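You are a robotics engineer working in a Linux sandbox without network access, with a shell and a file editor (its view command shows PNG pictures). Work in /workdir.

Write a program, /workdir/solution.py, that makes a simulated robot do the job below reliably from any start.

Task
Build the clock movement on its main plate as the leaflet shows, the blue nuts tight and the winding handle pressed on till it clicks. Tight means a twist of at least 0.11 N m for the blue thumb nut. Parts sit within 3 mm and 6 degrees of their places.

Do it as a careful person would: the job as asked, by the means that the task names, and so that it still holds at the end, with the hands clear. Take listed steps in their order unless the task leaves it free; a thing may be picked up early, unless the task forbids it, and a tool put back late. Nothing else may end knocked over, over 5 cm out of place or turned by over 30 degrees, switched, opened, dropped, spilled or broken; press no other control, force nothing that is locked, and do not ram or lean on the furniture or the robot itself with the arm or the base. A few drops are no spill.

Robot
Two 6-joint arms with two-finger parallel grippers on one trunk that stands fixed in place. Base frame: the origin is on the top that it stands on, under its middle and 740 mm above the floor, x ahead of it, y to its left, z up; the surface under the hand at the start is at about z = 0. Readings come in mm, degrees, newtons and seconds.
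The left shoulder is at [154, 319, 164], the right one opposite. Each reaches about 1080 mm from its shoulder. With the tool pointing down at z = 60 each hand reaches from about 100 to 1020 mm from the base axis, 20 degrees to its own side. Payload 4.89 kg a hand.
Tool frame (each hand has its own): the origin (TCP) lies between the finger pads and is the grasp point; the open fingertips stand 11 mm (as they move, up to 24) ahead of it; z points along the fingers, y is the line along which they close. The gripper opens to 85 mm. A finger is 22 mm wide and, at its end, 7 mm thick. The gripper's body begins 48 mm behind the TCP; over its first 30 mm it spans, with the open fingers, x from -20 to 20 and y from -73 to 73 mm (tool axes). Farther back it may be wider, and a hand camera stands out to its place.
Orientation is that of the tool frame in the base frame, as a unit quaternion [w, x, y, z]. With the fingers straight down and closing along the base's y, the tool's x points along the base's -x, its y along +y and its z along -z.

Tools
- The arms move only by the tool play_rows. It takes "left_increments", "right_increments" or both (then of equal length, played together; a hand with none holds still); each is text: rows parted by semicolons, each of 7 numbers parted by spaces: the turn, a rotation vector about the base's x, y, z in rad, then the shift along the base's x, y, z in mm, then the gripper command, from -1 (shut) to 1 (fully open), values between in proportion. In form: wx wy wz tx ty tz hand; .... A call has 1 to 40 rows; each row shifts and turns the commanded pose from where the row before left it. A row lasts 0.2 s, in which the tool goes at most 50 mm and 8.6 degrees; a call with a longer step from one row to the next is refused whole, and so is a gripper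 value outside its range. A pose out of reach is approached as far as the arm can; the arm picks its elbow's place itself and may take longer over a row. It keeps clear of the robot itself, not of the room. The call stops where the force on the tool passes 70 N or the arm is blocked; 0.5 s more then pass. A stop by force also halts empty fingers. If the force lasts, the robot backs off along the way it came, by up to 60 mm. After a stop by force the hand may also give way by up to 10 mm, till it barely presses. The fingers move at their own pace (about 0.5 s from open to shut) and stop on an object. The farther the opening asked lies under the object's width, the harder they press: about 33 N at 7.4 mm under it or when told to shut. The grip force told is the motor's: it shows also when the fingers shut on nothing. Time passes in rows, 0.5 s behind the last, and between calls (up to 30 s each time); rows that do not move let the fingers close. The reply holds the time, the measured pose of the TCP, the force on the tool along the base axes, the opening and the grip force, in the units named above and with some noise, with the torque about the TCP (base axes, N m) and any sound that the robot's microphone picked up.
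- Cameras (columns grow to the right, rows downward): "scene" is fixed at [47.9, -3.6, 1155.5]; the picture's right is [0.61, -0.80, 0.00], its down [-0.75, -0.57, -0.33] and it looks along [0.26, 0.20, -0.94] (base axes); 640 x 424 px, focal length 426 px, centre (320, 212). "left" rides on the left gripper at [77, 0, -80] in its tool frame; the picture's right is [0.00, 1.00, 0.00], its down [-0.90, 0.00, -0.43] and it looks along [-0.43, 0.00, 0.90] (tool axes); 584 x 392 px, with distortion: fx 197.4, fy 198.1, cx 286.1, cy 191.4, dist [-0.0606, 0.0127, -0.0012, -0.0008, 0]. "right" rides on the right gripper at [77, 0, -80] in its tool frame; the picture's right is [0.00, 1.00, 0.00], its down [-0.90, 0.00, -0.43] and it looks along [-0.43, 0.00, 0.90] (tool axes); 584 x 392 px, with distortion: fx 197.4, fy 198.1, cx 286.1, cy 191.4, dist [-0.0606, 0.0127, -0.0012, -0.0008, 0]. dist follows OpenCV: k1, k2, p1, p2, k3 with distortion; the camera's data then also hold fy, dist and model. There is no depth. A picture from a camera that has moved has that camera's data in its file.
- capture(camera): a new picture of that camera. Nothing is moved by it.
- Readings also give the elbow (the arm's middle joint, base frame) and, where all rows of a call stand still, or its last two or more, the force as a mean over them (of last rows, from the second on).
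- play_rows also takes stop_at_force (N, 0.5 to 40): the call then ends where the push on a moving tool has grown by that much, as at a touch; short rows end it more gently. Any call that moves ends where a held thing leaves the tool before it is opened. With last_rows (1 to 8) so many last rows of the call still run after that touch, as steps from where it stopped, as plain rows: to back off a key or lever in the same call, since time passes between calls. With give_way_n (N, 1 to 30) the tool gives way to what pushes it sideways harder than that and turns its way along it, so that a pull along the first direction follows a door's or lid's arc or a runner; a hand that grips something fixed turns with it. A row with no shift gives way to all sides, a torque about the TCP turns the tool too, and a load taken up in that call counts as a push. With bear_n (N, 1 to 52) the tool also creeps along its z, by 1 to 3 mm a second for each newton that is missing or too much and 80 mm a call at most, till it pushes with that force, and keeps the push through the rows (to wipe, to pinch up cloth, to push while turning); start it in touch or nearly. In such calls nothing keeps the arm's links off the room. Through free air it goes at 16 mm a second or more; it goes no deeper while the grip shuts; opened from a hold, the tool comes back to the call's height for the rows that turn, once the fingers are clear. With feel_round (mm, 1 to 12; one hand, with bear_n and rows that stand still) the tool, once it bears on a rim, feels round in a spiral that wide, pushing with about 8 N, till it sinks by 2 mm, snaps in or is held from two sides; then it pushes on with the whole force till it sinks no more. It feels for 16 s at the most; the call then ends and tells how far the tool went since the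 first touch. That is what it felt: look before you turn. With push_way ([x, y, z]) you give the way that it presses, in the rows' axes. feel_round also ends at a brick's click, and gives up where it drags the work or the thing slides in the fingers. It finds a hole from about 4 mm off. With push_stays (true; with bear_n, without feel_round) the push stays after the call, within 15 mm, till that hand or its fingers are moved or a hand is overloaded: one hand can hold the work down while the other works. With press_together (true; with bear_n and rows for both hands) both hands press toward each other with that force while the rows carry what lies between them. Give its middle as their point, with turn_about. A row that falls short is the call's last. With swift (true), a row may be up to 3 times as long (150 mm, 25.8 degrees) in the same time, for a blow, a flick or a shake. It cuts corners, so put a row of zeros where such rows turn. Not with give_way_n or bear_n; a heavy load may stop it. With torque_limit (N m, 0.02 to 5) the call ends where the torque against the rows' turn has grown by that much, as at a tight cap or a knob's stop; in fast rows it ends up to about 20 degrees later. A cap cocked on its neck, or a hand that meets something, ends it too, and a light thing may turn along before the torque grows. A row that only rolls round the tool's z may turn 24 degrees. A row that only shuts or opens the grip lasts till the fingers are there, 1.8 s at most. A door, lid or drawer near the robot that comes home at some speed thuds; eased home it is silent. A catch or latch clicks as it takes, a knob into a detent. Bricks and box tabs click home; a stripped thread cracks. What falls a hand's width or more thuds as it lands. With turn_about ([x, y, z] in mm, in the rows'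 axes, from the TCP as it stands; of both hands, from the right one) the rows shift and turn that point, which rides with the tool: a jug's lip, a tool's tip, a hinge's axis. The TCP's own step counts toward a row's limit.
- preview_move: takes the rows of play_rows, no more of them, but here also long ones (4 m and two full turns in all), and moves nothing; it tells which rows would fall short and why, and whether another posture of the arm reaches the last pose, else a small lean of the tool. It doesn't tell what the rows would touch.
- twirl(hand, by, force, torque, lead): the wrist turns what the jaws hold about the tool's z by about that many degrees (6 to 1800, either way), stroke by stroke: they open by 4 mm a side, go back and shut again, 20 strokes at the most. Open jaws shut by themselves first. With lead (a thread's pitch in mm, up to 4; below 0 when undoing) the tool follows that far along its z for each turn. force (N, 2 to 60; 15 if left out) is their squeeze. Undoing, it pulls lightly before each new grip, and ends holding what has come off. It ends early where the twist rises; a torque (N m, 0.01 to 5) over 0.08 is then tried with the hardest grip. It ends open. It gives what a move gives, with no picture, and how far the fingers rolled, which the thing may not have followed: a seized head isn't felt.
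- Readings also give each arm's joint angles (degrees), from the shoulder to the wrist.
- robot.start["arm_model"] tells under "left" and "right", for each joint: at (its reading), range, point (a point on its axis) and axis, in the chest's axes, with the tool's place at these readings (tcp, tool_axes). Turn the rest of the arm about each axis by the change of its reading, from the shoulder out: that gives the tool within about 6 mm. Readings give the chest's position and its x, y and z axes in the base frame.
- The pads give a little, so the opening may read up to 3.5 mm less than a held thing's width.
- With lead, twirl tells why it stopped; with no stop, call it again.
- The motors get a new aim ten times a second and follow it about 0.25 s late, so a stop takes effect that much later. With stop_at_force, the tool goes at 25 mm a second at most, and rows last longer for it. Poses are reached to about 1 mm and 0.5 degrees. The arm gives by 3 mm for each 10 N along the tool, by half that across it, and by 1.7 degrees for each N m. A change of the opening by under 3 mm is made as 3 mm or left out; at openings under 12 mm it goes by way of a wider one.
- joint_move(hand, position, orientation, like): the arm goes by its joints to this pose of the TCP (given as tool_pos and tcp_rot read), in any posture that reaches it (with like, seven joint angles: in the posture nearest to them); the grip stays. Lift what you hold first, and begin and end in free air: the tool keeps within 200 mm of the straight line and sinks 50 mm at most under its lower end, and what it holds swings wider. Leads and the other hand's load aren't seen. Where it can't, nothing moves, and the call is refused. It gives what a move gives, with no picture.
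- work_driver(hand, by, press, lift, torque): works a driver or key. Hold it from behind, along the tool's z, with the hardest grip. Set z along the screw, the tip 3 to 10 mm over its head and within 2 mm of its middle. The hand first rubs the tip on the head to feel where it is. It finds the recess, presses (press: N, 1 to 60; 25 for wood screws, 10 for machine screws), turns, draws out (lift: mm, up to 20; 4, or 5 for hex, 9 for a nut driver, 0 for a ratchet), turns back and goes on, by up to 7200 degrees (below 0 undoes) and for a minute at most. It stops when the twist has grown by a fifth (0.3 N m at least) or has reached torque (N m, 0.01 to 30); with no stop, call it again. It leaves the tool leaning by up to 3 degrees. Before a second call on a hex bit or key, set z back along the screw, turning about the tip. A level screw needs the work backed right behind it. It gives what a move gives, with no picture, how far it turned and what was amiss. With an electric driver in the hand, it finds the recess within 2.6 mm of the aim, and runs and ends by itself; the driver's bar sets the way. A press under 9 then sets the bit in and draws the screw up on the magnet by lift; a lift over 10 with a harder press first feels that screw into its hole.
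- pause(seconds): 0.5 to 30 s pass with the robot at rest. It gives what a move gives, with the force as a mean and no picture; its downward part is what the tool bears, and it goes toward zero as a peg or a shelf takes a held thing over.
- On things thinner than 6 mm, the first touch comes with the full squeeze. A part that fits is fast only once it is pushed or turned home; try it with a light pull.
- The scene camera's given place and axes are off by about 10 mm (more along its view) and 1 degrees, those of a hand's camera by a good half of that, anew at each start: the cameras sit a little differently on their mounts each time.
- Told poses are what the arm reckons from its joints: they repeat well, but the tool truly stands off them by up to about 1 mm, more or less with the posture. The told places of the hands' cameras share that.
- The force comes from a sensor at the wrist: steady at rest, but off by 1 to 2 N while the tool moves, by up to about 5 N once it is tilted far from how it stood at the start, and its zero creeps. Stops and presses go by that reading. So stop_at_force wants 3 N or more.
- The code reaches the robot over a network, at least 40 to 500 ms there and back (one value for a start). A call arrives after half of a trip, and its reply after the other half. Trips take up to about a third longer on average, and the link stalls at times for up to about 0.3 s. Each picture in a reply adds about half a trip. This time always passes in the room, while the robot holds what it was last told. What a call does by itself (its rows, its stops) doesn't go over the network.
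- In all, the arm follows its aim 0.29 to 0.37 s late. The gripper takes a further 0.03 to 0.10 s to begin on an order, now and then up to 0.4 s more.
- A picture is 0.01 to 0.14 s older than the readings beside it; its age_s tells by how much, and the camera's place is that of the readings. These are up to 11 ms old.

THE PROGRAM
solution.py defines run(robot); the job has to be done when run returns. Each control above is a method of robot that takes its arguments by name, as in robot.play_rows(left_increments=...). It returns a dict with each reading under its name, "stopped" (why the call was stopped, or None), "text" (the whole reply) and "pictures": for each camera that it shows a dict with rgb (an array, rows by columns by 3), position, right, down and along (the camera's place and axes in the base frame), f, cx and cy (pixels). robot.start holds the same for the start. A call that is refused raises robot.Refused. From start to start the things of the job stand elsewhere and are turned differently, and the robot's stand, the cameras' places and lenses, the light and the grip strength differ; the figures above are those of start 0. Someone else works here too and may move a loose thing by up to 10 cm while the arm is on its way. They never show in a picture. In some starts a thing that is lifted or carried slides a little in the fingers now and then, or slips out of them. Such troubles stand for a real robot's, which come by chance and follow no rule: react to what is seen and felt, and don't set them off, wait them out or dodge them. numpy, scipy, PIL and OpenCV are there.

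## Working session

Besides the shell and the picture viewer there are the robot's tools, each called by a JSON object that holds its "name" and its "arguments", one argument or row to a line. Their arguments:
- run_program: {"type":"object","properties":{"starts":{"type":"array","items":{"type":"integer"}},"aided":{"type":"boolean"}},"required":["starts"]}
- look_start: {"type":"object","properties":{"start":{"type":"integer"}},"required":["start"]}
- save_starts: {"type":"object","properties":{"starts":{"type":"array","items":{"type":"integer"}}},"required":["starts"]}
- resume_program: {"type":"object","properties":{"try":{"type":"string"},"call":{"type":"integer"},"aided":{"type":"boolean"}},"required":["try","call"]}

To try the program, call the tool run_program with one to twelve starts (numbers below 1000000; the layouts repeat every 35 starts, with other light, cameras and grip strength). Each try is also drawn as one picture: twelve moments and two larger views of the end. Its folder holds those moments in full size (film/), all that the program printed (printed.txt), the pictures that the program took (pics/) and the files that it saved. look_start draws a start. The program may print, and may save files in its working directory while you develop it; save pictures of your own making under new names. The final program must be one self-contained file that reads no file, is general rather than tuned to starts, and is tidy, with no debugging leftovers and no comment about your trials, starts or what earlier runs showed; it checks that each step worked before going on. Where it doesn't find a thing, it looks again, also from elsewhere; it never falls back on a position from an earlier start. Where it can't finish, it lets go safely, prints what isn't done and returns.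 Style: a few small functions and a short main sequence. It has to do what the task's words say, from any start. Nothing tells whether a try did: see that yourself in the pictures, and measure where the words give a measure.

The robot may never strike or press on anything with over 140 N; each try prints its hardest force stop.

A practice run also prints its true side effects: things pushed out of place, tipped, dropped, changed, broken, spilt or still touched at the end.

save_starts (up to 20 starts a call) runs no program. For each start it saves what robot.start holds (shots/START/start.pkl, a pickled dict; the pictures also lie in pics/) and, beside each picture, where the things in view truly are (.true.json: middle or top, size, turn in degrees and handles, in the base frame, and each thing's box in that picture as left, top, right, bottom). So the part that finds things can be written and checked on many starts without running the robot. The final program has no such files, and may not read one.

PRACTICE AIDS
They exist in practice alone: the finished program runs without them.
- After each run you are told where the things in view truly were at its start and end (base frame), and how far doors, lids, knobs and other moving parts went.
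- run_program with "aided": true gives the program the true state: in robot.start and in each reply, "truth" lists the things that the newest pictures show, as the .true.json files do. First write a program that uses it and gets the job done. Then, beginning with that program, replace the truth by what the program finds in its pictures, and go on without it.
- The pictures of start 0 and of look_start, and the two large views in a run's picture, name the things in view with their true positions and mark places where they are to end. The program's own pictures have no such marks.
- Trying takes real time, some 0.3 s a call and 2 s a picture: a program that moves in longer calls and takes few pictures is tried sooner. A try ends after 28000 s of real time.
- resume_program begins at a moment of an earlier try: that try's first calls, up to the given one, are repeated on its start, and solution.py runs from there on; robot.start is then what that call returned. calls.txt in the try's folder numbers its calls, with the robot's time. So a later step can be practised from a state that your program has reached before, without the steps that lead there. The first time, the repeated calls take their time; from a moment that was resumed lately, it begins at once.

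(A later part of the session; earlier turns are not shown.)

```bash
cd /workdir; cat src/10_base.py src/20_solids.py src/30_kit.py
```

```text
"""Builds the clock movement on its main plate, in the leaflet's order.

The hand cameras are set on the plate, and the parts are found by laying models of them on the pictures' colours and
edges. For each step a hand looks closely at the part, stands it up first if it lies, puts it on its pin and looks
whether it sits. After a slip or a missed grip the part is looked for again; if it has to be fetched out of the
movement, what is already built is checked afterwards.
"""
import collections
import contextlib
import functools
import heapq
import itertools

import cv2
import numpy as np
from scipy import ndimage
from scipy.spatial.transform import Rotation

AHEAD, ASIDE, UP = np.eye(3)
DOWN = np.diag([-1.0, 1.0, -1.0])


class Trouble(Exception):
    """A step did not work out."""


def unit(v):
    v = np.asarray(v, float)
    return v / np.maximum(np.linalg.norm(v, axis=-1, keepdims=True), 1e-9)


def turn(axis, degrees):
    return cv2.Rodrigues(unit(axis) * np.radians(degrees))[0]


def heading(degrees):
    return np.array([np.cos(np.radians(degrees)), np.sin(np.radians(degrees)), 0.0])


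def angle(a, b):
    return np.degrees(np.arccos(np.clip(unit(a) @ unit(b), -1, 1)))


def swing(a, b):
    """The shortest turn that takes direction a to direction b."""
    axis = np.cross(a, b)
    return turn(axis if np.linalg.norm(axis) > 1e-9 else (1, 0, 0), angle(a, b))


def frame(z, x):
    """Axes with the given z, and their x as near to the given one as may be."""
    z = unit(z)
    x = unit(x - z * (z @ x))
    return np.array([x, np.cross(z, x), z]).T


class Pose:
    """A place p and axes R; pose(points) maps points out of its frame."""

    def __init__(self, p=(0, 0, 0), R=np.eye(3)):
        self.p, self.R = np.array(p, float), np.array(R, float)

    def __call__(self, points):
        return np.asarray(points, float) @ self.R.T + self.p

    def __matmul__(self, other):
        return Pose(self(other.p), self.R @ other.R)

    def __add__(self, shift):
        return Pose(self.p + shift, self.R)

    def inverse(self):
        return Pose(-self.p @ self.R, self.R.T)

    def local(self, points):
        return (np.asarray(points, float) - self.p) @ self.R

    def nudged(self, step):
        """Shifted by step[:3] and turned about its own origin by the rotation vector step[3:]."""
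        return Pose(self.p + step[:3], cv2.Rodrigues(np.array(step[3:], float))[0] @ self.R)

    def step_to(self, other):
        return np.r_[other.p - self.p, Rotation.from_matrix(other.R @ self.R.T).as_rotvec()]

    @property
    def axis(self):
        return self.R[:, 2]

    @property
    def tilt(self):
        return angle(self.axis, UP)


@functools.cache
def downward(yaw, lean=0):
    """Tool axes with the fingers down, leaning about the line along which they close."""
    return turn(UP, yaw) @ turn(ASIDE, lean) @ DOWN
# ---------------------------------------------------------------- solid shapes


class Solid:
    """A box, or an upright cylinder with an optional bore; half holds its half sizes."""

    def __init__(self, pose, half, colour, is_round=False, bore=0.0):
        self.pose, self.half, self.colour = pose, np.array(half, float), colour
        self.is_round, self.bore = is_round, bore

    def moved(self, pose):
        return Solid(pose @ self.pose, self.half, self.colour, self.is_round, self.bore)

    def bounds(self):
        reach = np.abs(self.pose.R) @ self.half
        return np.r_[self.pose.p - reach, self.pose.p + reach]

    def distance(self, points):
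        x, y, z = np.abs(self.pose.local(points).T)
        a, b, c = self.half
        x, y, z = (np.hypot(x, y) - a, -a, z - c) if self.is_round else (x - a, y - b, z - c)
        outside = np.sqrt(np.maximum(x, 0) ** 2 + np.maximum(y, 0) ** 2 + np.maximum(z, 0) ** 2)
        return (outside + np.minimum(np.maximum(np.maximum(x, y), z), 0)).T

    def entry(self, eye, rays, grow=0.0):
        """How many ray lengths from the eye each ray enters the solid; inf where it misses."""
        o, d, half = self.pose.local(eye), np.ascontiguousarray((rays @ self.pose.R).T) + 1e-9, self.half + grow
        near, far = 0.0, np.inf
        for k in (2,) if self.is_round else range(3):
            middle, chord = -o[k] / d[k], np.abs(half[k] / d[k])
            near, far = np.maximum(near, middle - chord), np.minimum(far, middle + chord)
        if self.is_round:
            square = d[0] ** 2 + d[1] ** 2
            middle = -(d[0] * o[0] + d[1] * o[1]) / square
            miss = o[:2] @ o[:2] - middle ** 2 * square
            chord = np.sqrt(np.maximum(half[0] ** 2 - miss, 0) / square)
            near, far = np.maximum(near, middle - chord), np.minimum(far, middle + chord)
            if self.bore:
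                chord = np.sqrt(np.maximum((self.bore - grow) ** 2 - miss, 0) / square)
                near = np.where(np.abs(near - middle) < chord, middle + chord, near)
        return np.where((near < far) & (near > 0), near, np.inf).T

    def outline(self, eye, spacing):
        """Points on the edges, and on the flanks as seen from the eye, with their tangents."""
        points, tangents = [], []
        if self.is_round:
            for radius, end in itertools.product({self.half[0], self.bore} - {0}, (-1, 1)):
                a = np.linspace(0, 2 * np.pi, max(12, int(6.3 * radius / spacing)), endpoint=False)
                points.append(np.c_[radius * np.cos(a), radius * np.sin(a), 0 * a + end * self.half[2]])
                tangents.append(np.c_[-np.sin(a), np.cos(a), 0 * a])
            x, y, _ = self.pose.local(eye)
            spread = np.degrees(np.arccos(min(1, self.half[0] / max(np.hypot(x, y), 1e-6))))
            lines = [(self.half[0] * heading(np.degrees(np.arctan2(y, x)) + s * spread), 2) for s in (-1, 1)]
        else:
            lines = [(self.half * np.roll([0, a, b], k), k) for k in range(3) for a in (-1, 1) for b in (-1, 1)]
        for middle, k in lines:
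            count = int(2 * self.half[k] / spacing)
            along = ((np.arange(count) + 0.5) / max(count, 1) * 2 - 1) * self.half[k]
            points.append(middle + np.outer(along, np.eye(3)[k]))
            tangents.append(np.tile(np.eye(3)[k], (count, 1)))
        return self.pose(np.vstack(points)), np.vstack(tangents) @ self.pose.R.T

    def skin(self, spacing):
        """Points all over the surface."""
        counts = [int(np.ceil(2 * h / spacing)) + 1 for h in self.half]
        grid = np.stack(np.meshgrid(*[np.linspace(-1, 1, n) for n in counts]), -1).reshape(-1, 3)
        grid = grid[np.abs(grid).max(1) == 1]
        if self.is_round:
            grid[:, :2] = unit(grid[:, :2]) * np.abs(grid[:, :2]).max(1, keepdims=True)
        return self.pose(grid * self.half)


def drum(diameter, bottom, top, colour=None, bore=0.0, at=(0, 0)):
    half = (diameter / 2, diameter / 2, (top - bottom) / 2)
    return Solid(Pose((*at, (top + bottom) / 2)), half, colour, True, bore / 2)


def block(x, y, z, colour=None):
    spans = np.sort([x, y, z], axis=1)
    return Solid(Pose(spans.mean(1)), (spans[:, 1] - spans[:, 0]) / 2, colour)


def bar(a, b, width, depth, colour=None, normal=UP):
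    a, b = np.array(a, float), np.array(b, float)
    axes = np.c_[unit(b - a), np.cross(normal, unit(b - a)), normal]
    return Solid(Pose((a + b) / 2, axes), (np.linalg.norm(b - a) / 2, width / 2, depth / 2), colour)


def placed(solids, pose):
    return [solid.moved(pose) for solid in solids]


def distance(solids, points):
    return np.min([solid.distance(points) for solid in solids], axis=0)


def nearby(solids, points, reach):
    """The solids that may be within reach of one of the points."""
    bounds = np.reshape([solid.bounds for solid in solids], (-1, 6))
    close = (bounds[:, :3] < points.max(0) + reach) & (bounds[:, 3:] > points.min(0) - reach)
    return list(itertools.compress(solids, close.all(1)))


def gap(points, solids, most=15.0):
    """The least distance from the points to the solids, up to most."""
    return min([most] + [solid.distance(points).min() for solid in nearby(solids, points, most)])


def skin(solids, spacing):
    return np.vstack([solid.skin(spacing) for solid in solids])


def fingertip(opening):
    """How far the fingertips stand ahead of the TCP."""
    return np.sqrt(57.15 ** 2 - (opening / 2 - 5) ** 2) - 32.5


def gripper(opening):
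    """The hand in its tool frame, pads first."""
    tip, pad = fingertip(opening), opening / 2
    across = np.array([1.0, 0, 0])
    solids = [block((-half, half), (s * (pad + inner), s * (pad + outer)), (tip - 37 - back, tip - back))
              for half, inner, outer, back in ((11, 0, 7, 0), (10, 6, 14, 5)) for s in (-1, 1)]
    for s in (-1, 1):
        solids += [block((-15, 15), (s * pad, s * (pad + 33)), (tip - 57, tip - 40)),
                   bar((0, s * (pad + 26), tip - 45), (0, s * (62 + pad / 5), -70 - pad * 0.6), 16, 36, normal=across),
                   bar((0, s * (pad + 8), tip - 42), (0, s * 13, -80), 14, 40, normal=across)]
    return solids + [block((-20, 20), (-42, 42), (-103, -48)), drum(77, -150, -101),
                     block((-58, -30), (-18, 18), (-126, -85)), block((40, 100), (-17, 17), (-122, -82))]
# ---------------------------------------------------------------- the kit, in mm

BRASS, COPPER, STEEL, BLUE, WOOD, MAT = range(6)
MIRROR, NOTHING = -1, -2  # polished shafts look like steel, or like what is round them

# Places on the main plate: x to the right and y away, as in the leaflet's view from above.
ARBORS = {"barrel": (-58.0, -8.0), "centre": (-29.8, 11.8), "third": (-4.1, -6.2), "fourth": (9.9, 18.1),
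          "escape": (34.3, 22.4), "fork": (47.5, 3.6), "balance": (63.6, -19.3)}
STUDS = [(-86.0, -41.0), (-36.0, 50.0), (-10.0, -45.0), (87.0, 10.0)]
BOARD_TOP, PLATE_TOP, COLLAR_TOP, BRIDGE_TOP = 8.0, 26.0, 27.0, 74.0
ARBOR_TOP, STUD_TOP, BARREL_ARBOR_TOP = 76.0, 84.0, 91.0
PLATE = ([block((-112, 112), (-71, 71), (0, 6), STEEL),
          block((-98, 98), (-51, 51), (23, PLATE_TOP), STEEL), block((-88, 88), (-61, 61), (23, PLATE_TOP), STEEL)]
         + [drum(20, 23, PLATE_TOP, STEEL, at=(x, y)) for x in (-88, 88) for y in (-51, 51)]
         + [block((x - 9, x + 9), (y * 61.5, y * 67), (6, 28), STEEL) for x in (-62, 62) for y in (-1, 1)]
         + [drum(7.4, 6, 7.3, BLUE, at=(x, y)) for x in (-104, 104) for y in (-64, 64)]
         + [drum(8.2, PLATE_TOP, COLLAR_TOP, BRASS, at=at) for at in ARBORS.values()]
         + [drum(3.5, COLLAR_TOP, BARREL_ARBOR_TOP if name == "barrel" else ARBOR_TOP, STEEL, at=at)
            for name, at in ARBORS.items()]
         + [drum(4.8, PLATE_TOP, STUD_TOP, STEEL, at=at) for at in STUDS])


def hub(bottom, top=42, colour=BRASS, diameter=11.7):
    return drum(diameter, bottom, top, colour, bore=3.8)


def wheel(colour, outside, inside, level):
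    return [hub(level + 2.4), drum(outside, level, level + 2.4, colour, bore=inside), drum(11.6, 0, level, MIRROR)]


def ring(x):
    return Solid(Pose((x, 0, 26.4), turn((1, 0, 0), 90)), (8.7, 8.7, 1.5), BRASS, True, 3.3)


def bridge(holes):
    ends = [np.array([*hole, 2.0]) for hole in holes]
    return ([drum(18, 0, 4, BRASS, 5.3, hole) if hole in STUDS else drum(15, 0, 4, BRASS, 4.2, hole) for hole in holes]
            + [bar(a + 4 * unit(b - a), b - 4 * unit(b - a), 10, 4, BRASS) for a, b in zip(ends, ends[1:])])


HOLES = {"barrel bridge": [STUDS[0], ARBORS["barrel"], ARBORS["centre"], STUDS[1]],
         "train bridge": [STUDS[2], *list(ARBORS.values())[2:], STUDS[3]]}
SHAPES = {
    "barrel": [hub(17.7, colour=MIRROR), drum(50.3, 4, 17.7, BRASS), drum(57, 1, 4, BRASS)],
    "centre": wheel(BRASS, 50, 42, 20.4),
    "third": wheel(COPPER, 44.5, 35.5, 24),
    "fourth": wheel(STEEL, 37, 29.2, 27.7),
    "escape": wheel(BLUE, 25.5, 15.5, 30.6),
    "fork": [hub(33.4), drum(8.8, 0, 31.2, MIRROR), bar((0, 0, 32.3), (-18.5, 0, 32.3), 3.3, 2.2, STEEL)]
            + [bar((-17, y / 4, 32.3), (-21, y, 32.3), 1.7, 2.2, STEEL) for y in (-2.6, 2.6)]
            + [bar((2, 0, 32.3), (8, y, 32.3), 3.5, 2.2, STEEL) for y in (-15.6, 15.6)]
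            + [block((9, 11.7), (y - 1.2, y + 1.2), (31.2, 33.4), COPPER) for y in (-13, 13)],
    "balance": [hub(38), drum(40, 35.2, 38, COPPER, bore=34.5), drum(8.8, 0, 35.2, MIRROR),
                drum(30, 38, 38.4, STEEL, bore=13)],
    "pillar": [drum(11.7, 0, 44, BRASS, bore=4.8)],
    "nut": [drum(17.5, 4.3, 13, BLUE, bore=4.6), drum(12, 0, 4.3, BLUE)],
    "ratchet": [hub(3, 11, STEEL, 12.7), drum(28.7, 0, 3, STEEL, bore=3.8)],
    "handle": [drum(10.3, 0, 15.7, BRASS), block((-7, 7), (-1.5, 1.5), (15.7, 22), BRASS), ring(-10.8), ring(10.8)],
    **{name: bridge(holes) for name, holes in HOLES.items()}}


def seat_at(place, height, yaw=0):
    return Pose((*place, height), turn(UP, yaw))


# The leaflet's steps: each part, its seat on the plate, and the height at which it meets its pin.
STEPS = ([("barrel", seat_at(ARBORS["barrel"], 28), BARREL_ARBOR_TOP)]
         + [(name, seat_at(ARBORS[name], 28, 125 if name == "fork" else 0), ARBOR_TOP) for name in list(ARBORS)[1:]]
         + [("pillar", seat_at(stud, PLATE_TOP), STUD_TOP) for stud in STUDS]
         + [("barrel bridge", seat_at((0, 0), 70), BARREL_ARBOR_TOP), ("train bridge", seat_at((0, 0), 70), STUD_TOP)]
         + [("nut", seat_at(stud, BRIDGE_TOP), STUD_TOP) for stud in STUDS]
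         + [("ratchet", seat_at(ARBORS["barrel"], BRIDGE_TOP), BARREL_ARBOR_TOP),
            ("handle", seat_at(ARBORS["barrel"], 85), BARREL_ARBOR_TOP)])
```

```bash
cd /workdir; cat src/35_vision.py
```

```text
# ---------------------------------------------------------------- seeing

# Each material's shades: their weight, and mean and spread of log(R/G), log(B/G) and log(G / the bench's G).
SHADES = [(MAT, 1.5, (-0.185, -0.21, -0.1), (0.02, 0.025, 0.3)),
          (WOOD, 1.0, (0.2, -0.33, 0.05), (0.02, 0.03, 0.2)),
          (WOOD, 0.3, (0.28, -0.45, -0.3), (0.03, 0.045, 0.25)),
          (WOOD, 0.15, (0.08, -0.29, 0.15), (0.07, 0.03, 0.2)),
          (WOOD, 0.15, (0.16, -0.4, -0.6), (0.12, 0.09, 0.3)),
          (BRASS, 0.35, (0.2, -0.69, -0.1), (0.03, 0.06, 0.25)),
          (BRASS, 0.15, (0.41, -1.17, -0.5), (0.04, 0.12, 0.35)),
          (BRASS, 0.45, (0.19, -0.86, -0.5), (0.1, 0.16, 0.3)),
          (BRASS, 0.07, (0.05, -0.36, 0.3), (0.05, 0.18, 0.2)),
          (COPPER, 0.6, (0.38, -0.5, -0.35), (0.05, 0.06, 0.3)),
          (COPPER, 0.3, (0.24, -0.36, -0.2), (0.08, 0.07, 0.3)),
          (COPPER, 0.1, (0.02, -0.12, 0.4), (0.03, 0.09, 0.15)),
          (STEEL, 0.5, (0, -0.02, -0.1), (0.025, 0.03, 0.5)),
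          (STEEL, 0.5, (0.08, -0.22, -0.6), (0.13, 0.14, 0.35)),
          (BLUE, 0.5, (-0.47, 0.57, -0.9), (0.07, 0.06, 0.45)),
          (BLUE, 0.5, (-0.22, 0.33, -0.9), (0.17, 0.17, 0.45))]


class View:
    """A hand camera's picture. The hand's mount corrects the camera's told place."""

    def __init__(self, picture, hand):
        self.hand, self.fingers = hand, placed(gripper(hand.width)[:-2], hand.pose + -hand.offset)
        axes = np.array([picture["right"], picture["down"], picture["along"]], float).T
        self.told = Pose(picture["position"], Rotation.from_matrix(axes).as_matrix())
        self.focal = np.array([picture["f"], picture.get("fy", picture["f"])])
        self.centre = np.array([picture["cx"], picture["cy"]])
        self.lens = np.array(picture.get("dist", np.zeros(5)), float)
        self.rgb = np.array(picture["rgb"], np.uint8)
        self.size = np.array(self.rgb.shape[1::-1])

    @property
    def pose(self):
        return self.told @ self.hand.mount + self.hand.offset

    def project(self, points):
        q = self.pose.local(points)
        depth = np.maximum(q[..., 2], 1e-3)
        x, y = np.clip(q[..., 0] / depth, -2, 2), np.clip(q[..., 1] / depth, -2, 2)
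        k1, k2, p1, p2, k3 = self.lens
        r2 = x * x + y * y
        gain = 1 + r2 * (k1 + r2 * (k2 + r2 * k3))
        bent = [x * gain + 2 * p1 * x * y + p2 * (r2 + 2 * x * x), y * gain + 2 * p2 * x * y + p1 * (r2 + 2 * y * y)]
        return np.stack(bent, -1) * self.focal + self.centre

    def rays(self, pixels):
        matrix = np.r_[np.c_[np.diag(self.focal), self.centre], [[0, 0, 1]]]
        flat = cv2.undistortPointsIter(np.reshape(pixels, (-1, 1, 2)).astype(float), matrix, self.lens, None, None,
                                       (cv2.TERM_CRITERIA_COUNT, 12, 0))[:, 0]
        return (np.c_[flat, np.ones(len(flat))] @ self.pose.R.T).reshape(*np.shape(pixels)[:-1], 3)

    def holds(self, pixels, border=3):
        return ((pixels > border) & (pixels < self.size - 1 - border)).all(-1)

    @property
    def own_hand(self):
        return placed(self.fingers, Pose(self.hand.offset))

    def finger_mask(self):
        return np.uint8(self.silhouette(self.own_hand, 3))

    def slopes(self):
        """Gradients of brightness and of two colour differences, in hundredths."""
        mix = np.array([[0.33, 0.34, 0.33], [0.9, -0.9, 0], [0.45, 0.45, -0.9]], np.float32)
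        image = cv2.GaussianBlur(np.float32(self.rgb) ** 0.7 @ mix.T, (0, 0), 0.6)
        return [np.int16(cv2.Scharr(image, -1, *order, scale=100 / 32)) for order in ((1, 0), (0, 1))]

    def contrast(self, pixels, normals):
        dx, dy = (sample(slope, pixels, cv2.INTER_CUBIC) / 100 for slope in self.slopes)
        return np.linalg.norm(dx * normals[..., :1] + dy * normals[..., 1:], axis=-1)

    def chances(self):
        """The chance of each material at each pixel, in percent. The bench shows the camera's tint and exposure."""
        r, g, b = cv2.split(np.log(cv2.GaussianBlur(np.float32(self.rgb), (0, 0), 0.6) + 4))
        shades = np.dstack([r - g, b - g, g])
        errors = np.vstack([shades[g > 4] - np.float32(mean) for _, _, mean, _ in SHADES[:2]])
        errors = errors[np.abs(errors[:, :2]).max(1) < 0.1]
        shades = cv2.split(shades - (np.median(errors, axis=0) if len(errors) > 500 else np.float32([0, 0, 5])))
        density = np.full((6, *g.shape), 0.005, np.float32)
        for material, weight, mean, spread in SHADES:
            off = sum(np.square((shade - m) / s) for shade, m, s in zip(shades, mean, spread))
            density[material] += (1 + off / 8) ** -5.5 * float(weight / 14.4 / np.prod(spread))
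        wood, mat = (cv2.blur(share, (41, 41)) for share in density[WOOD:] / density.sum(0))
        density[WOOD] *= np.clip(2.5 * wood / (wood + mat + 1e-3), 0.3, 1) ** 3
        return np.uint8(np.dstack(100.5 * density / density.sum(0)))

    def evidence(self):
        """Log odds, in hundredths, for each material of the kit against the bench, where nothing explains it yet."""
        chances = np.float32(self.chances)
        return np.int16(100 * np.log((chances[..., :WOOD] + 10) / (chances[..., WOOD:].sum(-1, keepdims=True) + 10)))

    def dark_marks(self):
        """By what share each pixel is darker than its close surroundings."""
        red = np.float32(self.rgb[..., 0])
        return cv2.GaussianBlur(1 - red / (cv2.morphologyEx(red, cv2.MORPH_CLOSE, np.ones((9, 9))) + 1), (0, 0), 0.8)

    def silhouette(self, solids, grow):
        """The pixels that the solids cover, holes filled."""
        mask = np.zeros(self.rgb.shape[:2], np.uint8)
        for solid in solids:
            points = Solid(solid.pose, solid.half + grow, None, solid.is_round).skin(max(8, solid.half.max() / 8))
            seen = self.pose.local(points)
            points = points[(np.abs(seen[:, :2]) < (2.2, 1.6) * seen[:, 2:]).all(1)]
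            if len(points):
                cv2.fillConvexPoly(mask, cv2.convexHull(np.int32(self.project(points).round())), 1)
        return mask > 0

    def explain(self, solids, grow=1.5):
        """Takes away the evidence that known things account for."""
        self.evidence[self.silhouette(solids, grow)] = 0

    def explain_grey(self, solids):
        """Lets grey count as background where these solids are, so that parts still show against them."""
        mask = self.silhouette(solids, 2)
        self.evidence[mask] -= np.maximum(self.evidence[mask][:, [STEEL]], 0)


def sample(image, pixels, how=cv2.INTER_LINEAR):
    """The image at a 2-D array of pixel places."""
    return cv2.remap(image, np.float32(pixels), None, how)


def visible_edges(view, solids, screens=(), spacing=1.5):
    """Edge points of the solids that show in the view, with their pixels and normals in the picture."""
    eye = view.pose.p
    outlines = [solid.outline(eye, spacing) for solid in solids]
    points, tangents = (np.vstack(column) for column in zip(*outlines))
    owner = np.concatenate([np.full(len(own), i) for i, (own, _) in enumerate(outlines)])
    colour = np.array([solid.colour for solid in solids])[owner]
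    pixels = view.project(points)
    shown = view.holds(pixels)
    for i, solid in enumerate(solids):
        shown &= solid.entry(eye, points - eye, -0.15) > 1
        shown &= (owner == i) | (colour != solid.colour) | (solid.distance(points + 0.3 * unit(points - eye)) > -0.05)
    for solid in (*view.own_hand, *screens):
        shown &= solid.entry(eye, points - eye, 0.8) > 1
    along = view.project(points + 0.1 * tangents) - pixels
    return points[shown], pixels[shown], unit(along[shown, ::-1] * [1, -1])


def edge_offsets(view, pixels, normals, reach):
    """How far the picture's nearest strong edge lies from each point along its normal, and its weight."""
    steps = np.arange(-reach - 0.5, reach + 0.6, 0.5)
    profile = view.contrast(pixels[:, None] + steps[:, None] * normals[:, None], normals[:, None])
    before, here, after = profile[:, :-2], profile[:, 1:-1], profile[:, 2:]
    merit = (here > before) * (here >= after) * np.sqrt(here) * np.exp(-(steps[1:-1] / reach) ** 2)
    best = np.arange(len(pixels)), merit.argmax(1)
    before, here, after = before[best], here[best], after[best]
    fine = np.clip(0.25 * (after - before) / np.maximum(2 * here - before - after, 1e-6), -0.25, 0.25)
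    return steps[1:-1][best[1]] + fine, (merit[best] > 0) * here ** 2 / (here ** 2 + 0.6)


def edge_equations(view, solids, origin, reach, screens, spacing):
    """Rows (effect of a pose step about origin), pixel offsets and weights for one view."""
    points, pixels, normals = visible_edges(view, solids, screens, spacing)
    if len(points) == 0:
        return np.zeros((0, 6)), np.zeros(0), np.zeros(0)
    pull = np.stack([((view.project(points + 0.1 * e) - pixels) * normals).sum(1) * 10 for e in np.eye(3)], 1)
    return np.c_[pull, np.cross(points - origin, pull)], *edge_offsets(view, pixels, normals, reach)


def robust_step(rows, offsets, weights, reach, slack, strayed):
    """The step that best explains the offsets, while the total change stays near its slack."""
    step, prior = np.zeros(rows.shape[1]), 1 / np.square(slack)
    for scale in (reach, reach / 2, reach / 3.5, reach / 3.5):
        w = weights / (1 + ((offsets - rows @ step) / scale) ** 2) ** 2
        step = np.linalg.solve(rows.T * w @ rows + np.diag(prior), rows.T * w @ offsets - prior * strayed)
    return step


def fit_edges(shape, pose, views, slack, reaches=(4, 3, 2, 1.5, 1.5), screens=(), spacing=1.5, axes=np.eye(3)):
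    """Moves the shape onto the views' edges; slack is how freely (mm, rad), along and about the axes."""
    start, basis = pose, np.kron(np.eye(2), axes)
    for reach in reaches:
        solids = placed(shape, pose)
        equations = [edge_equations(view, solids, pose.p, reach, screens, spacing) for view in views]
        rows, offsets, weights = (np.concatenate(column) for column in zip(*equations))
        strayed = start.step_to(pose) @ basis
        pose = pose.nudged(basis @ robust_step(rows @ basis, offsets, weights, reach, slack, strayed))
    return pose


def edge_support(shape, pose, views, screens=(), spacing=1.5):
    """The share of the shape's visible edges that the views bear out."""
    found = [edge_equations(view, placed(shape, pose), pose.p, 2, screens, spacing)[1:] for view in views]
    offsets, weights = (np.concatenate(column) for column in zip(*found))
    return float((weights * np.exp(-(offsets / 0.9) ** 2)).sum() / (len(offsets) + 5))


def picture_shift(view, solids, reach):
    """The pixel shift that lays the solids' edges best on the picture's."""
    _, pixels, normals = visible_edges(view, solids, spacing=3)
    shifts = np.array(list(itertools.product(range(-reach, reach + 1), repeat=2)))
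    if len(pixels) == 0:
        return np.zeros(2)
    strength = view.contrast(pixels[::2, None] + shifts, normals[::2, None])
    return shifts[(strength / (strength + 2)).sum(0).argmax()]


def align(hand, plate, views, reaches):
    """Moves the camera's mount and the plate's pose together onto the edges; returns the latter."""
    slack = np.array([30, 30, 0.02, 0.004, 0.004, 0.2, 8, 8, 8, 0.02, 0.02, 0.02])
    for reach in reaches:
        solids, equations = placed(PLATE, plate), []
        for view in views:
            rows, offsets, weights = edge_equations(view, solids, view.pose.p, reach, (), 3)
            if reach > 6:
                offsets = visible_edges(view, solids, spacing=3)[2] @ picture_shift(view, solids, reach)
                weights = np.full(len(offsets), 0.1)
            on_plate = np.c_[rows[:, :3], rows[:, 3:] + np.cross(view.pose.p - plate.p, rows[:, :3])]
            on_mount = -np.c_[rows[:, :3] @ view.told.R, rows[:, 3:] @ view.told.R]
            equations.append((np.c_[on_plate, on_mount], offsets, weights / 10))
        strayed = np.r_[0, 0, plate.p[2], Pose().step_to(Pose(R=swing(UP, plate.axis)))[3:], np.zeros(6)]
        step = robust_step(*(np.concatenate(column) for column in zip(*equations)), reach, slack, strayed)
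        plate, hand.mount = plate.nudged(step[:6]), hand.mount.nudged(step[6:])
    return plate


def calibrate(hand, plate, views):
    """Finds the hand camera's true mount; returns the plate's pose as that hand sees it."""
    found = []
    for depth in (0, -8, 8, -16, 16, -24, 24):
        hand.mount = Pose((0, 0, depth))
        pose = align(hand, plate, views, (18, 8, 5, 4, 3, 2, 2))
        found.append((edge_support(PLATE, pose, views, spacing=3), pose, hand.mount))
        if found[-1][0] > 0.58:
            break
    _, pose, hand.mount = max(found, key=lambda item: item[0])
    return align(hand, pose, views, (2, 2, 1.5, 1.5, 1.5))


def ground_plan(view, points):
    """The likeliest material at a 2-D array of points; -1 where they are out of view."""
    pixels = view.project(points)
    materials = sample(np.uint8(view.chances.argmax(-1)), pixels, cv2.INTER_NEAREST)
    return np.where(view.holds(pixels), materials.astype(int), -1)


def spot_plate(view):
    """The plate's rough pose, as a grey oblong with the mat all round it, or None."""
    x, y = np.meshgrid(np.arange(-600, 600, 3), np.arange(-450, 450, 3))
    found = []
    for yaw in range(-120, -59, 3):
        ground = Pose((*view.pose.p[:2], 0), turn(UP, yaw))
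        plan = ground_plan(view, ground(np.dstack([x, y, 0 * x + 12])))
        inner, whole, rim = (cv2.boxFilter(np.float32(plan == material), -1, size, normalize=False)
                             for material, size in ((STEEL, (75, 47)), (MAT, (75, 47)), (MAT, (85, 57))))
        merit = (inner - whole) / (75 * 47) + (rim - whole) / (85 * 57 - 75 * 47)
        best = np.unravel_index(merit.argmax(), merit.shape)
        found.append((merit[best], Pose(ground((x[best], y[best], 0)), ground.R)))
    merit, pose = max(found, key=lambda item: item[0])
    return pose if merit > 1.15 else None
```

```bash
cd /workdir; cat src/37_search.py src/38_fallen.py; python3 -m pyflakes core.py 2>&1 | head
```

```text
# ---------------------------------------------------------------- finding the parts

TILE, SLIDE, FAR = 24, 10, 220.0


def sphere(count):
    """Directions spread evenly, from the top down."""
    z, a = 1 - (2 * np.arange(count) + 1) / count, 2.39996 * np.arange(count)
    return np.c_[np.sqrt(1 - z * z) * np.cos(a), np.sqrt(1 - z * z) * np.sin(a), z]


class Kind:
    """A kind of part: its shape, the ways it may lie, and small pictures of it from any side."""

    def __init__(self, name):
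        self.name, self.shape = name, SHAPES[name]
        self.skin = skin(self.shape, 2.5)
        self.is_flat, self.is_round = name in HOLES, name not in (*HOLES, "fork", "handle")
        self.middle = (self.skin.min(0) + self.skin.max(0)) / 2
        self.radius = np.linalg.norm(self.skin - self.middle, axis=1).max()
        self.step = 2 * self.radius / TILE
        self.colours = sorted({solid.colour for solid in self.shape})
        most = 0 if self.is_flat else 95 if name == "pillar" else 180
        axes = [UP] + [axis for axis in sphere(130 if self.is_round else 80) if 12 < angle(axis, UP) < most]
        spins = [0] if self.is_round else range(0, 180 if name == "handle" else 360, 8 if self.is_flat else 30)
        self.ways = np.array([swing(UP, axis) @ turn(UP, spin) for axis in axes for spin in spins])
        self.heights = -((self.skin - self.middle) @ self.ways[:, 2].T).min(0)

    @functools.cache
    def tile(self, key):
        """How much of each cell each colour covers, with the part's z and x axes along these in the camera's axes."""
        axes = frame(key[:3], key[3:] or (0.3, 0.91, 0.1))
        u, v = np.meshgrid(*[(np.arange(2 * TILE) - TILE + 0.5) * self.step / 2] * 2)
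        colours = paint(self.shape, self.middle - FAR * axes[2], np.dstack([u, v, 0 * u + FAR]) @ axes)
        return np.uint8([(colours == colour).reshape(TILE, 2, TILE, 2).sum((1, 3)) for colour in self.colours]).ravel()

    def tiles(self, camera, ways):
        seen = camera.T @ ways
        keys = seen[..., 2] if self.is_round else np.c_[seen[..., 2], seen[..., 0]]
        keys = np.round(keys * (7 if self.is_round or self.is_flat else 3)).astype(int)
        return np.float32([self.tile(tuple(key)) for key in keys.tolist()]) / 4


KINDS = {name: Kind(name) for name in SHAPES}


def paint(solids, eye, rays, screens=()):
    """The colour that each ray meets first."""
    nearest, colours = np.min([solid.entry(eye, rays) for solid in screens], axis=0, initial=np.inf), NOTHING
    for solid in solids:
        depth = solid.entry(eye, rays)
        nearest, colours = np.minimum(nearest, depth), np.where(depth < nearest, solid.colour, colours)
    return colours


def window(view, centre, count, step, screens=()):
    """A camera turned to the centre, a square of points that faces it there, and the evidence at these."""
    camera = Pose(view.pose.p, frame(centre - view.pose.p, UP))
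    u, v = np.meshgrid(*[(np.arange(count) - count / 2 + 0.5) * step] * 2)
    points = centre + np.dstack([u, v]) @ camera.R[:, :2].T
    evidence = sample(view.evidence, view.project(points)) / np.float32(100)
    for solid in screens:
        hidden = solid.entry(camera.p, points - camera.p) < 1
        evidence[hidden] = np.maximum(evidence[hidden], 0)
    return camera, points, np.dstack([evidence, 0.8 * np.maximum(evidence[..., STEEL], 0)])


def best_views(views, point, screens, count=6):
    """The nearest views, from different places, in which nothing hides the point."""
    chosen = []
    for view in sorted(views, key=lambda view: np.linalg.norm(view.pose.p - point)):
        eye = view.pose.p
        if (len(chosen) < count and view.pose.local(point)[2] > 30 and view.holds(view.project(point), 12)
                and all(np.linalg.norm(eye - other.pose.p) > 25 for other in chosen)
                and all(solid.entry(eye, point - eye, 1) > 1 for solid in (*view.own_hand, *screens))):
            chosen.append(view)
    return chosen


def guesses(kind, place, floors, views, screens):
    """Poses near the place in which the kind's colours agree with the views, each with its score, best first."""
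    shifts = np.array(list(itertools.product(range(-6, 7), range(-6, 7)))) * kind.step
    middles = np.array([(*(place[:2] + shift), floor) for shift in shifts for floor in floors], np.float32)
    middles = middles + np.float32(kind.heights[:, None, None] * UP)
    centre, total = np.r_[place[:2], np.mean(floors) + kind.heights.mean()], 0
    for view in views:
        camera, _, evidence = window(view, centre, 2 * (TILE + 2 * SLIDE), kind.step / 2, screens)
        evidence = cv2.resize(evidence, None, fx=0.5, fy=0.5, interpolation=cv2.INTER_AREA)[..., kind.colours]
        cuts = np.lib.stride_tricks.sliding_window_view(evidence, (TILE, TILE), (0, 1))
        scores = kind.tiles(camera.R, kind.ways) @ cuts.reshape((2 * SLIDE + 1) ** 2, -1).T
        seen = np.float32(middles - camera.p) @ np.float32(camera.R)
        cells = seen[..., :2] / seen[..., 2:] * np.linalg.norm(centre - camera.p) / kind.step
        cells = np.clip(cells + SLIDE + 0.5, 0, 2 * SLIDE).astype(int)
        total = total + np.take_along_axis(scores, cells[..., 1] * (2 * SLIDE + 1) + cells[..., 0], 1)
    scores, spots = total.max(1) * kind.step ** 2 / len(views), total.argmax(1)
    for i in np.argsort(-scores):
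        pose = Pose(middles[i, spots[i]] - kind.ways[i] @ kind.middle, kind.ways[i])
        if all(solid.distance(pose(kind.skin[::7])).min() > -4 for solid in screens):
            yield scores[i], pose


class Part:
    """A part of the kit where it is believed to be."""

    def __init__(self, kind, pose):
        self.kind, self.pose = kind, pose
        self.score = self.purity = self.support = 0.0
        self.views, self.screens = [], []

    @property
    def solids(self):
        return placed(self.kind.shape, self.pose)

    @property
    def middle(self):
        return self.pose(self.kind.middle)

    @property
    def bottom(self):
        return self.pose(self.kind.skin)[:, 2].min()

    def judge(self, views, screens):
        """Notes the evidence that the part accounts for, in all and per area, and how well its edges agree."""
        kind, solids, score, area = self.kind, self.solids, 0.0, 50
        for view in views:
            camera, points, evidence = window(view, self.middle, 64, kind.radius / 30)
            colours = paint(solids, camera.p, points - camera.p, screens)
            found = np.take_along_axis(evidence, colours[..., None], 2)[colours != NOTHING]
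            score, area = score + found.sum(), area + np.count_nonzero(found)
        self.score, self.purity = score * (kind.radius / 30) ** 2 / len(views), score / area
        self.support = edge_support(kind.shape, self.pose, views, screens)
        self.views, self.screens = views, screens
        return self

    def is_plain(self):
        """Whether it stands so clearly that no better fit need be sought."""
        return self.is_upright and self.support > {"fork": 1, "barrel": 0.62}.get(self.kind.name, 0.53)

    def is_in_movement(self):
        return self.bottom > PLATE_TOP - 3

    def is_fallen_in(self):
        return self.is_in_movement() and not self.is_upright

    def is_mounted(self):
        """Whether it clearly stands on the movement. Only edges count there, as polished parts mirror each other."""
        return self.is_in_movement() and not 1 < self.pose.tilt < 174 and self.support > 0.47

    def is_real(self, least):
        colour = min(self.purity / 0.4, self.score / 70)
        return self.is_mounted() or self.support > least and colour > (0.6 if self.is_plain() else 1)

    @property
    def merit(self):
        likely = 1.15 if self.is_upright else 1 if self.pose.tilt < 125 else 0.8
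        return self.score * self.support * likely * np.interp(self.bottom, (-5, -2), (0.5, 1))

    @property
    def is_upright(self):
        return self.pose.tilt < 1

    def fit(self, views, screens, reaches=(4, 3, 2, 1.5, 1.5)):
        """Lays the part on the views' edges, and stands it upright where that fits as well."""
        kind = self.kind
        shape, pose = placed(kind.shape, Pose(-kind.middle)), Pose(self.middle, self.pose.R)
        pose = fit_edges(shape, pose, views, (6, 6, 4, 0.25, 0.25, 0.25), reaches, screens)
        if kind.name == "pillar" and pose.tilt > 90:
            pose = pose @ Pose(R=DOWN)
        if pose.tilt < (3 if kind.is_flat else 130 / kind.radius):
            level = Pose(pose.p, swing(pose.axis, UP) @ pose.R)
            level = fit_edges(shape, level, views, (3, 3, 3, 1e-5, 1e-5, 0.2), (2, 1.5), screens)
            if edge_support(shape, level, views, screens) > edge_support(shape, pose, views, screens) - 0.04:
                pose = level
        self.pose = pose @ Pose(-kind.middle)
        return self.judge(views, screens)

    def polished(self):
        """The best fit among those that start from small changes of this one."""
        best, kind, pivot = self, self.kind, Pose(self.kind.skin.mean(0))
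        for size, first, spins in ((14, 0, (30, 120)), (7, 30, (8, 120))):
            ways, start = [heading(first + a) for a in range(0, 360, 60)], best.pose @ pivot
            if kind.is_flat:
                start = Pose(start.p, frame(UP, start.R[:, 0]))
                changes = [Pose(size / 2 * way, turn(UP, sign * size / 4)) for way in ways for sign in (-1, 1)]
            else:
                changes = [Pose(R=turn(way, size)) for way in ways]
                changes += [Pose(R=turn(UP, sign * spin)) for spin in spins for sign in (-1, 1) if not kind.is_round]
            fits = [Part(kind, start @ change @ pivot.inverse()).fit(self.views, self.screens, (6, 4, 3, 2, 1.5, 1.5))
                    for change in changes]
            best = max([best] + fits, key=lambda part: part.support * part.merit)
        return best

    def right_way_up(self):
        """A standing nut looks much the same either way up, but only one way does it rest on what is under it."""
        def likelihood(part):
            off = np.abs(part.bottom - np.array([0, BOARD_TOP, PLATE_TOP, BRIDGE_TOP])).min()
            return part.support - 0.03 * min(off, 4) + 0.1 * (part.pose.tilt > 90)

        if self.kind.name != "nut" or abs(self.pose.axis[2]) < 0.95:
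            return self
        flipped = self.pose @ Pose((0, 0, 17.3), DOWN)
        return max(self, Part(self.kind, flipped).fit(self.views, self.screens), key=likelihood)


def distinct(kind, scored, count):
    """The first of the guesses that differ clearly in their turn, and the first upright one."""
    chosen, columns = [], slice(2 if kind.is_round else 0, 3)
    for score, pose in scored:
        if len(chosen) < count and all((pose.R * other.R)[:, columns].sum(0).min() < 0.8 for _, other in chosen):
            chosen.append((score, pose))
        elif pose.axis[2] == 1 and all(other.axis[2] < 1 for _, other in chosen):
            chosen.insert(1, (score, pose))
    return chosen


def identify(kinds, place, views, screens):
    """A list with the part of one of these kinds that the views most likely show near the place, if any."""
    floors = (PLATE_TOP,) if screens and distance(screens, np.r_[place[:2], 24]) < 0 else (0, 7)
    options = {kind: distinct(kind, guesses(kind, place, (*floors, 18) if kind.is_flat else floors, views, screens),
                              30 if kind.name == "nut" else 6) for kind in kinds}
    firsts = sorted(((score, kind, pose) for kind in kinds for score, pose in options[kind][:2] if score > 40),
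                    key=lambda trial: -trial[0])
    parts = [Part(kind, pose).fit(views, screens) for score, kind, pose in firsts[:4] if score > 0.5 * firsts[0][0]]
    best = max(parts, key=lambda part: part.merit, default=None)
    if best and best.support > 0.22 and not (best.is_upright and best.support > 0.52):
        parts += [Part(best.kind, pose).fit(views, screens) for _, pose in options[best.kind][1:]]
        best = max(parts, key=lambda part: part.merit).fit(views, screens)
        best = best.polished() if best.score > 400 and best.support < 0.48 else best
    return [best] if best else []


def peaks(image, size, least):
    return np.nonzero((image == ndimage.maximum_filter(image, size)) & (image > least))


def hot_spots(views, grid):
    """Places over the grid of floor points where the views agree on something unexplained, strongest first."""
    total, count = np.zeros((2, 4, *grid.shape[:2]), np.float32)
    for view in views:
        strongest = np.float32(view.evidence.max(-1))
        heat, known = (cv2.GaussianBlur(image, (0, 0), 2.5)
                       for image in (np.maximum(strongest, 0) / 230, np.float32(strongest != 0)))
        for level, height in enumerate((6, 16, 27, 38)):
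            points = grid + height * UP
            pixels, weight = view.project(points), np.exp(-np.sum((points - view.pose.p) ** 2, -1) / 300 ** 2)
            total[level] += weight * sample(heat, pixels)
            count[level] += weight * sample(known, pixels)
    heat = total / (count + 0.25)
    top = heat.max(0)
    rows, columns = peaks(top, 7, 0.2)
    spots = grid[rows, columns] + np.take((6, 16, 27, 38), heat.argmax(0)[rows, columns])[:, None] * UP
    return list(spots[np.argsort(-top[rows, columns])])


def discover(wanted, views, grid, screens, hunches=()):
    """Those of the wanted kinds (a list with repeats) that the views show over the grid or near the hunches."""
    wanted, found = list(wanted), []

    def around(point):
        return best_views(views, point, screens), [solid for solid in screens if solid.distance(point) < 80]

    for least in (0.48, 0.36):
        candidates = [Part(part.kind, part.pose).fit(*around(part.middle)) for part in hunches
                      if part.kind in wanted and around(part.middle)[0]]
        for spot in hot_spots(views, grid)[:10 + 2 * len(wanted)] if wanted else ():
            sure = [solid for part in candidates if part.is_mounted() or min(part.support, part.purity) > 0.5
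                    for solid in part.solids]
            if len(around(spot)[0]) > 1 and not (sure and distance(sure, spot) < 12):
                candidates += identify(set(wanted), spot, *around(spot))
        for part in sorted(candidates, key=lambda part: (-part.support * part.is_mounted(), -part.merit)):
            is_new = all(distance(other.solids, part.pose(part.kind.skin[::5])).mean() > 4 for other in found)
            if part.kind in wanted and is_new and part.judge(part.views, part.screens).is_real(least):
                wanted.remove(part.kind)
                found.append((part if part.is_plain() else part.polished()).right_way_up())
                for view in views:
                    view.explain(found[-1].solids)
    return found


def nearness(view, points, reach):
    """A weight for a 2-D array of points that fades with distance, and is nil where the view does not show them."""
    pixels = view.project(points)
    shown = view.holds(pixels) & (sample(view.finger_mask, pixels) == 0)
    return shown * np.exp(-np.sum((points - view.pose.p) ** 2, -1) / reach ** 2)


def spot_leaflet(plate, views):
    """The pose of the leaflet's foot, where the bench beyond the plate gives way to paper, which is bluer."""
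    x, y = np.meshgrid(np.arange(-360, 361, 4), np.arange(205, 281, 1.5))
    found = []
    for yaw in np.arange(-4, 4.1, 0.5):
        ground = plate @ Pose(R=turn(UP, yaw))
        points = ground(np.dstack([x, y, 0 * x]))
        total, seen = 0, 1e-9
        for view in views:
            colours, weight = sample(view.rgb, view.project(points)) + 4.0, nearness(view, points, 120)
            total, seen = total + weight * np.minimum(colours[..., 2] / colours[..., 1], 1), seen + weight
        merit = cv2.filter2D(total / seen, -1, np.outer(np.repeat((-1.0, 1.0), 4), np.ones(105)))
        best = np.unravel_index(merit.argmax(), merit.shape)
        found.append((merit[best], ground @ Pose((x[best], y[best] - 1, 0))))
    return max(found, key=lambda item: item[0])[1]


def peg_marks(views, grid, screens=()):
    """How strongly the views show a small dark thing on each point of the grid."""
    marks, seen, points = 0, 0.05, grid + 14 * UP
    for view in views:
        pixels = view.project(points)
        weight = nearness(view, points, 200) * (sample(np.uint8(view.silhouette(screens, 1)), pixels) == 0)
        marks, seen = marks + weight * np.sqrt(sample(view.dark_marks(), pixels)), seen + weight
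    return marks / seen


class Floor:
    """The bench round the plate: the boards on it, their pegs, and how much bare room there is round each place."""

    def __init__(self, plate, views):
        self.corner = Pose(plate((-420, -305, 0)) * (1, 1, 0), frame(UP, plate.R[:, 0]))
        x, y = np.meshgrid(np.arange(0, 1045, 3), np.arange(0, 735, 3))
        self.grid = self.corner(np.dstack([x, y, 0 * x]))
        mat, wood, seen = np.zeros((3, *x.shape))
        for view in views:
            plan, weight = ground_plan(view, self.grid + 4 * UP), nearness(view, self.grid + 4 * UP, 200)
            mat, wood, seen = mat + weight * (plan == MAT), wood + weight * (plan == WOOD), seen + weight
        on_mat = (x < 870) & (y < 527) & (np.abs(plate.local(self.grid)[..., :2]) > (115, 74)).any(-1)
        self.boards = self.oblongs(on_mat & (wood > mat))
        marks = peg_marks(views, self.grid)
        self.pegs = [drum(6, 0, 19, at=peg[:2]) for peg in self.grid[peaks(marks, 9, 0.3)] if self.inside(peg) > 12]
        bare = on_mat & (mat + wood > 0.6 * seen + 0.01) & (marks < 0.27) & (np.abs(self.inside(self.grid)) > 3)
        self.room = 3 * ndimage.distance_transform_edt(np.pad(bare, 1))[1:-1, 1:-1]

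    def note_pegs(self, views, place, screens):
        """Notes the pegs that close views show round the place; from afar, a part beside them can hide them."""
        shape, grid = [drum(5, BOARD_TOP, 19, WOOD)], self.around(place, 45)
        for peg in grid[peaks(peg_marks(views, grid, screens), 5, 0.38)]:
            pose = fit_edges(shape, Pose(peg), views, (2, 2, 1e-3, 1e-5, 1e-5, 1e-5), (3, 2, 1.5), screens)
            is_apart = self.inside(pose.p) > 12 and gap(pose((0, 0, 12))[None], screens) > 2
            if is_apart and edge_support(shape, pose, views, screens) > 0.43:
                self.pegs = [peg for peg in self.pegs if peg.distance(pose.p) > 4] + [drum(5.5, 0, 19, at=pose.p[:2])]

    def oblongs(self, mask):
        """A block for each large patch of the mask."""
        mask, disc = np.uint8(ndimage.binary_fill_holes(mask)), cv2.getStructuringElement(cv2.MORPH_ELLIPSE, (13, 13))
        patches, count = ndimage.label(cv2.morphologyEx(mask, cv2.MORPH_OPEN, disc))
        blocks = []
        for k in range(count):
            points = self.grid[mask & cv2.dilate(np.uint8(patches == k + 1), np.ones((7, 7))) > 0]
            spans = {yaw: np.percentile(points @ turn(UP, yaw), (2, 98), axis=0) for yaw in np.arange(0, 90, 0.5)}
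            yaw = min(spans, key=lambda yaw: np.prod((spans[yaw][1] - spans[yaw][0])[:2]))
            x, y, _ = (spans[yaw].mean(0) + (spans[yaw] - spans[yaw].mean(0)) / 0.96).T
            blocks.append(block(x, y, (-100, BOARD_TOP)).moved(Pose(R=turn(UP, yaw))))
        return blocks

    def inside(self, points):
        """How far the points lie inside a board's outline; negative outside."""
        return -np.min([board.distance(points * (1, 1, 0) - 46 * UP) for board in self.boards], axis=0, initial=99)

    def gap(self, points, margin):
        """How high the points are over the bench or a board, which counts as wider by the margin."""
        return points[..., 2] - np.interp(self.inside(points) + margin, (-1, 1), (0, BOARD_TOP))

    def around(self, centre, reach):
        column, row = np.int32(self.corner.local(centre)[:2] / 3)
        rows, columns = (np.unique(np.clip(np.arange(k - reach // 3, k + reach // 3), 0, n - 1))
                         for k, n in zip((row, column), self.room.shape))
        return self.grid[np.ix_(rows, columns)]
# ---------------------------------------------------------------- finding a part that fell into the movement

SIDES = sphere(200)


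@functools.cache
def sketches(kind, count=40):
    """Seen from each side: points on the kind's outline, others just beyond them, points on its faces; and colours."""
    points, colours = [], []
    for side in SIDES:
        eye = kind.middle + FAR * side
        edges, tangents = (np.vstack(column) for column in zip(*(solid.outline(eye, 1) for solid in kind.shape)))
        shown = np.all([solid.entry(eye, edges - eye, -0.15) > 1 for solid in kind.shape], 0)
        shown &= np.sum([solid.distance(edges + 0.3 * unit(edges - eye)) < 0.1 for solid in kind.shape], 0) < 2
        length = np.cumsum(shown * np.linalg.norm(np.cross(tangents, side), axis=1))
        picks = np.searchsorted(length, (np.arange(count) + 0.5) / count * length[-1])
        rays = np.mgrid[-1:1:60j, -1:1:60j].reshape(2, -1).T @ frame(side, AHEAD).T[:2] * kind.radius - FAR * side
        depths = np.array([solid.entry(eye, rays, -0.4) for solid in kind.shape])
        hits = np.flatnonzero(np.isfinite(depths.min(0)))
        hits = hits[np.linspace(0, len(hits) - 1, count).astype(int)]
        points.append([edges[picks], edges[picks] + 0.3 * tangents[picks], eye + (rays.T * depths.min(0)).T[hits]])
        colours.append([kind.shape[i].colour for i in depths.argmin(0)[hits]])
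    return np.array(points) - kind.middle, np.array(colours)


def eighth(x, y):
    """Which of eight lines through the origin lies nearest to (x, y)."""
    return np.int32(np.arctan2(y, x) / np.pi * 8 + 8.5) % 8


class Remainder:
    """The edges, by their direction, and the colours in a view that the known solids do not account for."""

    def __init__(self, view, known):
        self.view, pixels = view, np.dstack(np.meshgrid(*map(np.arange, view.size)))
        slopes = np.array([view.contrast(pixels, heading(22.5 * k)[:2]) for k in range(8)], np.float32)
        top = slopes.max(0) + 1e-3
        edges = (slopes / top) ** 6 * (top / ndimage.maximum_filter(top, 3)) ** 2 * top ** 2 / (top ** 2 + 1.5)
        _, places, normals = visible_edges(view, known, spacing=0.6)
        expected = np.zeros(edges.shape, bool)
        expected[(eighth(*normals.T), *np.int32(places + 0.5).T[::-1])] = True
        edges *= np.where(ndimage.maximum_filter(expected, 3, mode="wrap"), 0.3, 1) * (view.finger_mask == 0)
        self.edges = {reach: self.widened(edges, reach) for reach in (1, 2, 3)}
        rays, chances = unit(view.rays(pixels)), view.chances[..., :WOOD] / np.float32(100)
        self.depth = functools.reduce(np.minimum, (solid.entry(view.pose.p, rays) for solid in known + view.own_hand))
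        chances[paint(known, view.pose.p, rays)[..., None] == np.arange(WOOD)] *= 0.65
        self.colours = np.dstack([chances, 0.3 + chances[..., STEEL] / 2]) - 0.5

    @staticmethod
    def widened(edges, reach):
        steps = np.linspace(-1, 1, 4 * reach + 1)
        near = ndimage.grey_dilation(edges, structure=-np.hypot(*np.meshgrid(steps, steps))[None] ** 1.5)
        return np.float16(near - ndimage.uniform_filter(near, (8, 25, 25), mode="wrap") / 2)

    def agreement(self, kind, middles, ways, reach):
        """How well the kind agrees with them in each of these poses, give or take the reach."""
        eye = self.view.pose.p
        sides = (((eye - middles)[:, None] @ ways)[:, 0] @ SIDES.T).argmax(1)
        points, colours = (table[sides] for table in sketches(kind))
        points = points @ ways.transpose(0, 2, 1)[:, None] + middles[:, None, None]
        pixels = self.view.project(points)
        (x, y), (du, dv) = np.int32(np.clip(pixels + 0.5, 0, self.view.size - 1)).T, (pixels[:, 1] - pixels[:, 0]).T
        shown = np.linalg.norm(points - eye, axis=-1).T < self.depth[y, x] + reach
        return (self.edges[reach][eighth(dv, -du), y[:, 0], x[:, 0]] * shown[:, 0]
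                + 0.3 * self.colours[y[:, 2], x[:, 2], colours.T] * shown[:, 2]).mean(0)


class Rummage:
    """A random search, which narrows by stages, for a part that lies anyhow among the known solids near a place."""

    def __init__(self, kind, views, place, known):
        self.kind, self.remainders = kind, [Remainder(view, known) for view in views]
        self.corner, self.rng = place * (1, 1, 0) - (120, 120, 0), np.random.default_rng()
        layers = np.moveaxis(np.mgrid[:240:2, :240:2, :240:2], 0, -1)
        self.room = np.array([distance(known, self.corner + layer) for layer in layers])

    def merits(self, middles, ways, reach):
        """How well the poses agree with the views, less what they sink into the solids or float over them."""
        kind = self.kind
        if len(middles) > 1000:
            batches = zip(*(np.array_split(values, len(values) // 500) for values in (middles, ways)))
            return np.concatenate([self.merits(*batch, reach) for batch in batches])
        points = (kind.skin[::len(kind.skin) // 40] - kind.middle) @ ways.transpose(0, 2, 1) + middles[:, None]
        gaps = self.room[tuple(np.int32(np.clip((points - self.corner) / 2 + 0.5, 0, 119)).T)]
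        misfit = 0.1 * np.maximum(-gaps - reach, 0).mean(0) + 0.01 * np.maximum(gaps.min(0) - reach, 0)
        return np.mean([rest.agreement(kind, middles, ways, reach) for rest in self.remainders], 0) - misfit

    def varied(self, middles, ways, size):
        shifts, turns, spins = self.rng.normal(size=(3, len(ways), 3)) * self.rng.uniform(0.2, 1, (len(ways), 1))
        turns = Rotation.from_rotvec(turns * size * 1.5 / self.kind.radius).as_matrix()
        spins = Rotation.from_rotvec(spins ** 3 * size * 0.3 * UP * (not self.kind.is_flat)).as_matrix()
        return middles + shifts * size, turns @ ways @ spins

    def best_pose(self):
        middles = self.corner + self.rng.uniform((65, 65, PLATE_TOP), (175, 175, STUD_TOP), (150000, 3))
        ways = Rotation.random(len(middles), self.rng).as_matrix()
        for count, reach, size, tries in ((18000, 3, 4, 12), (5000, 3, 3, 40), (1200, 2, 2, 80), (200, 1, 1, 120)):
            scores = self.merits(middles, ways, reach)
            best = np.argsort(-scores)[:count]
            middles, ways, scores = middles[best], ways[best], scores[best]
            for _ in range(tries):
                trial = self.varied(middles, ways, size)
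                new = self.merits(*trial, reach)
                better = new > scores
                middles[better], ways[better], scores[better] = trial[0][better], trial[1][better], new[better]
        return Pose(middles[scores.argmax()], ways[scores.argmax()]) @ Pose(-self.kind.middle)
python3.13: No module named pyflakes
```

```bash
cd /workdir; cmp solution.py core.py && cmp solution.py sol057.py && echo same; grep -nE "open\(|/workdir|truth|import " solution.py
```

```text
same
8:import collections
9:import contextlib
10:import functools
11:import heapq
12:import itertools
14:import cv2
15:import numpy as np
16:from scipy import ndimage
17:from scipy.spatial.transform import Rotation
```

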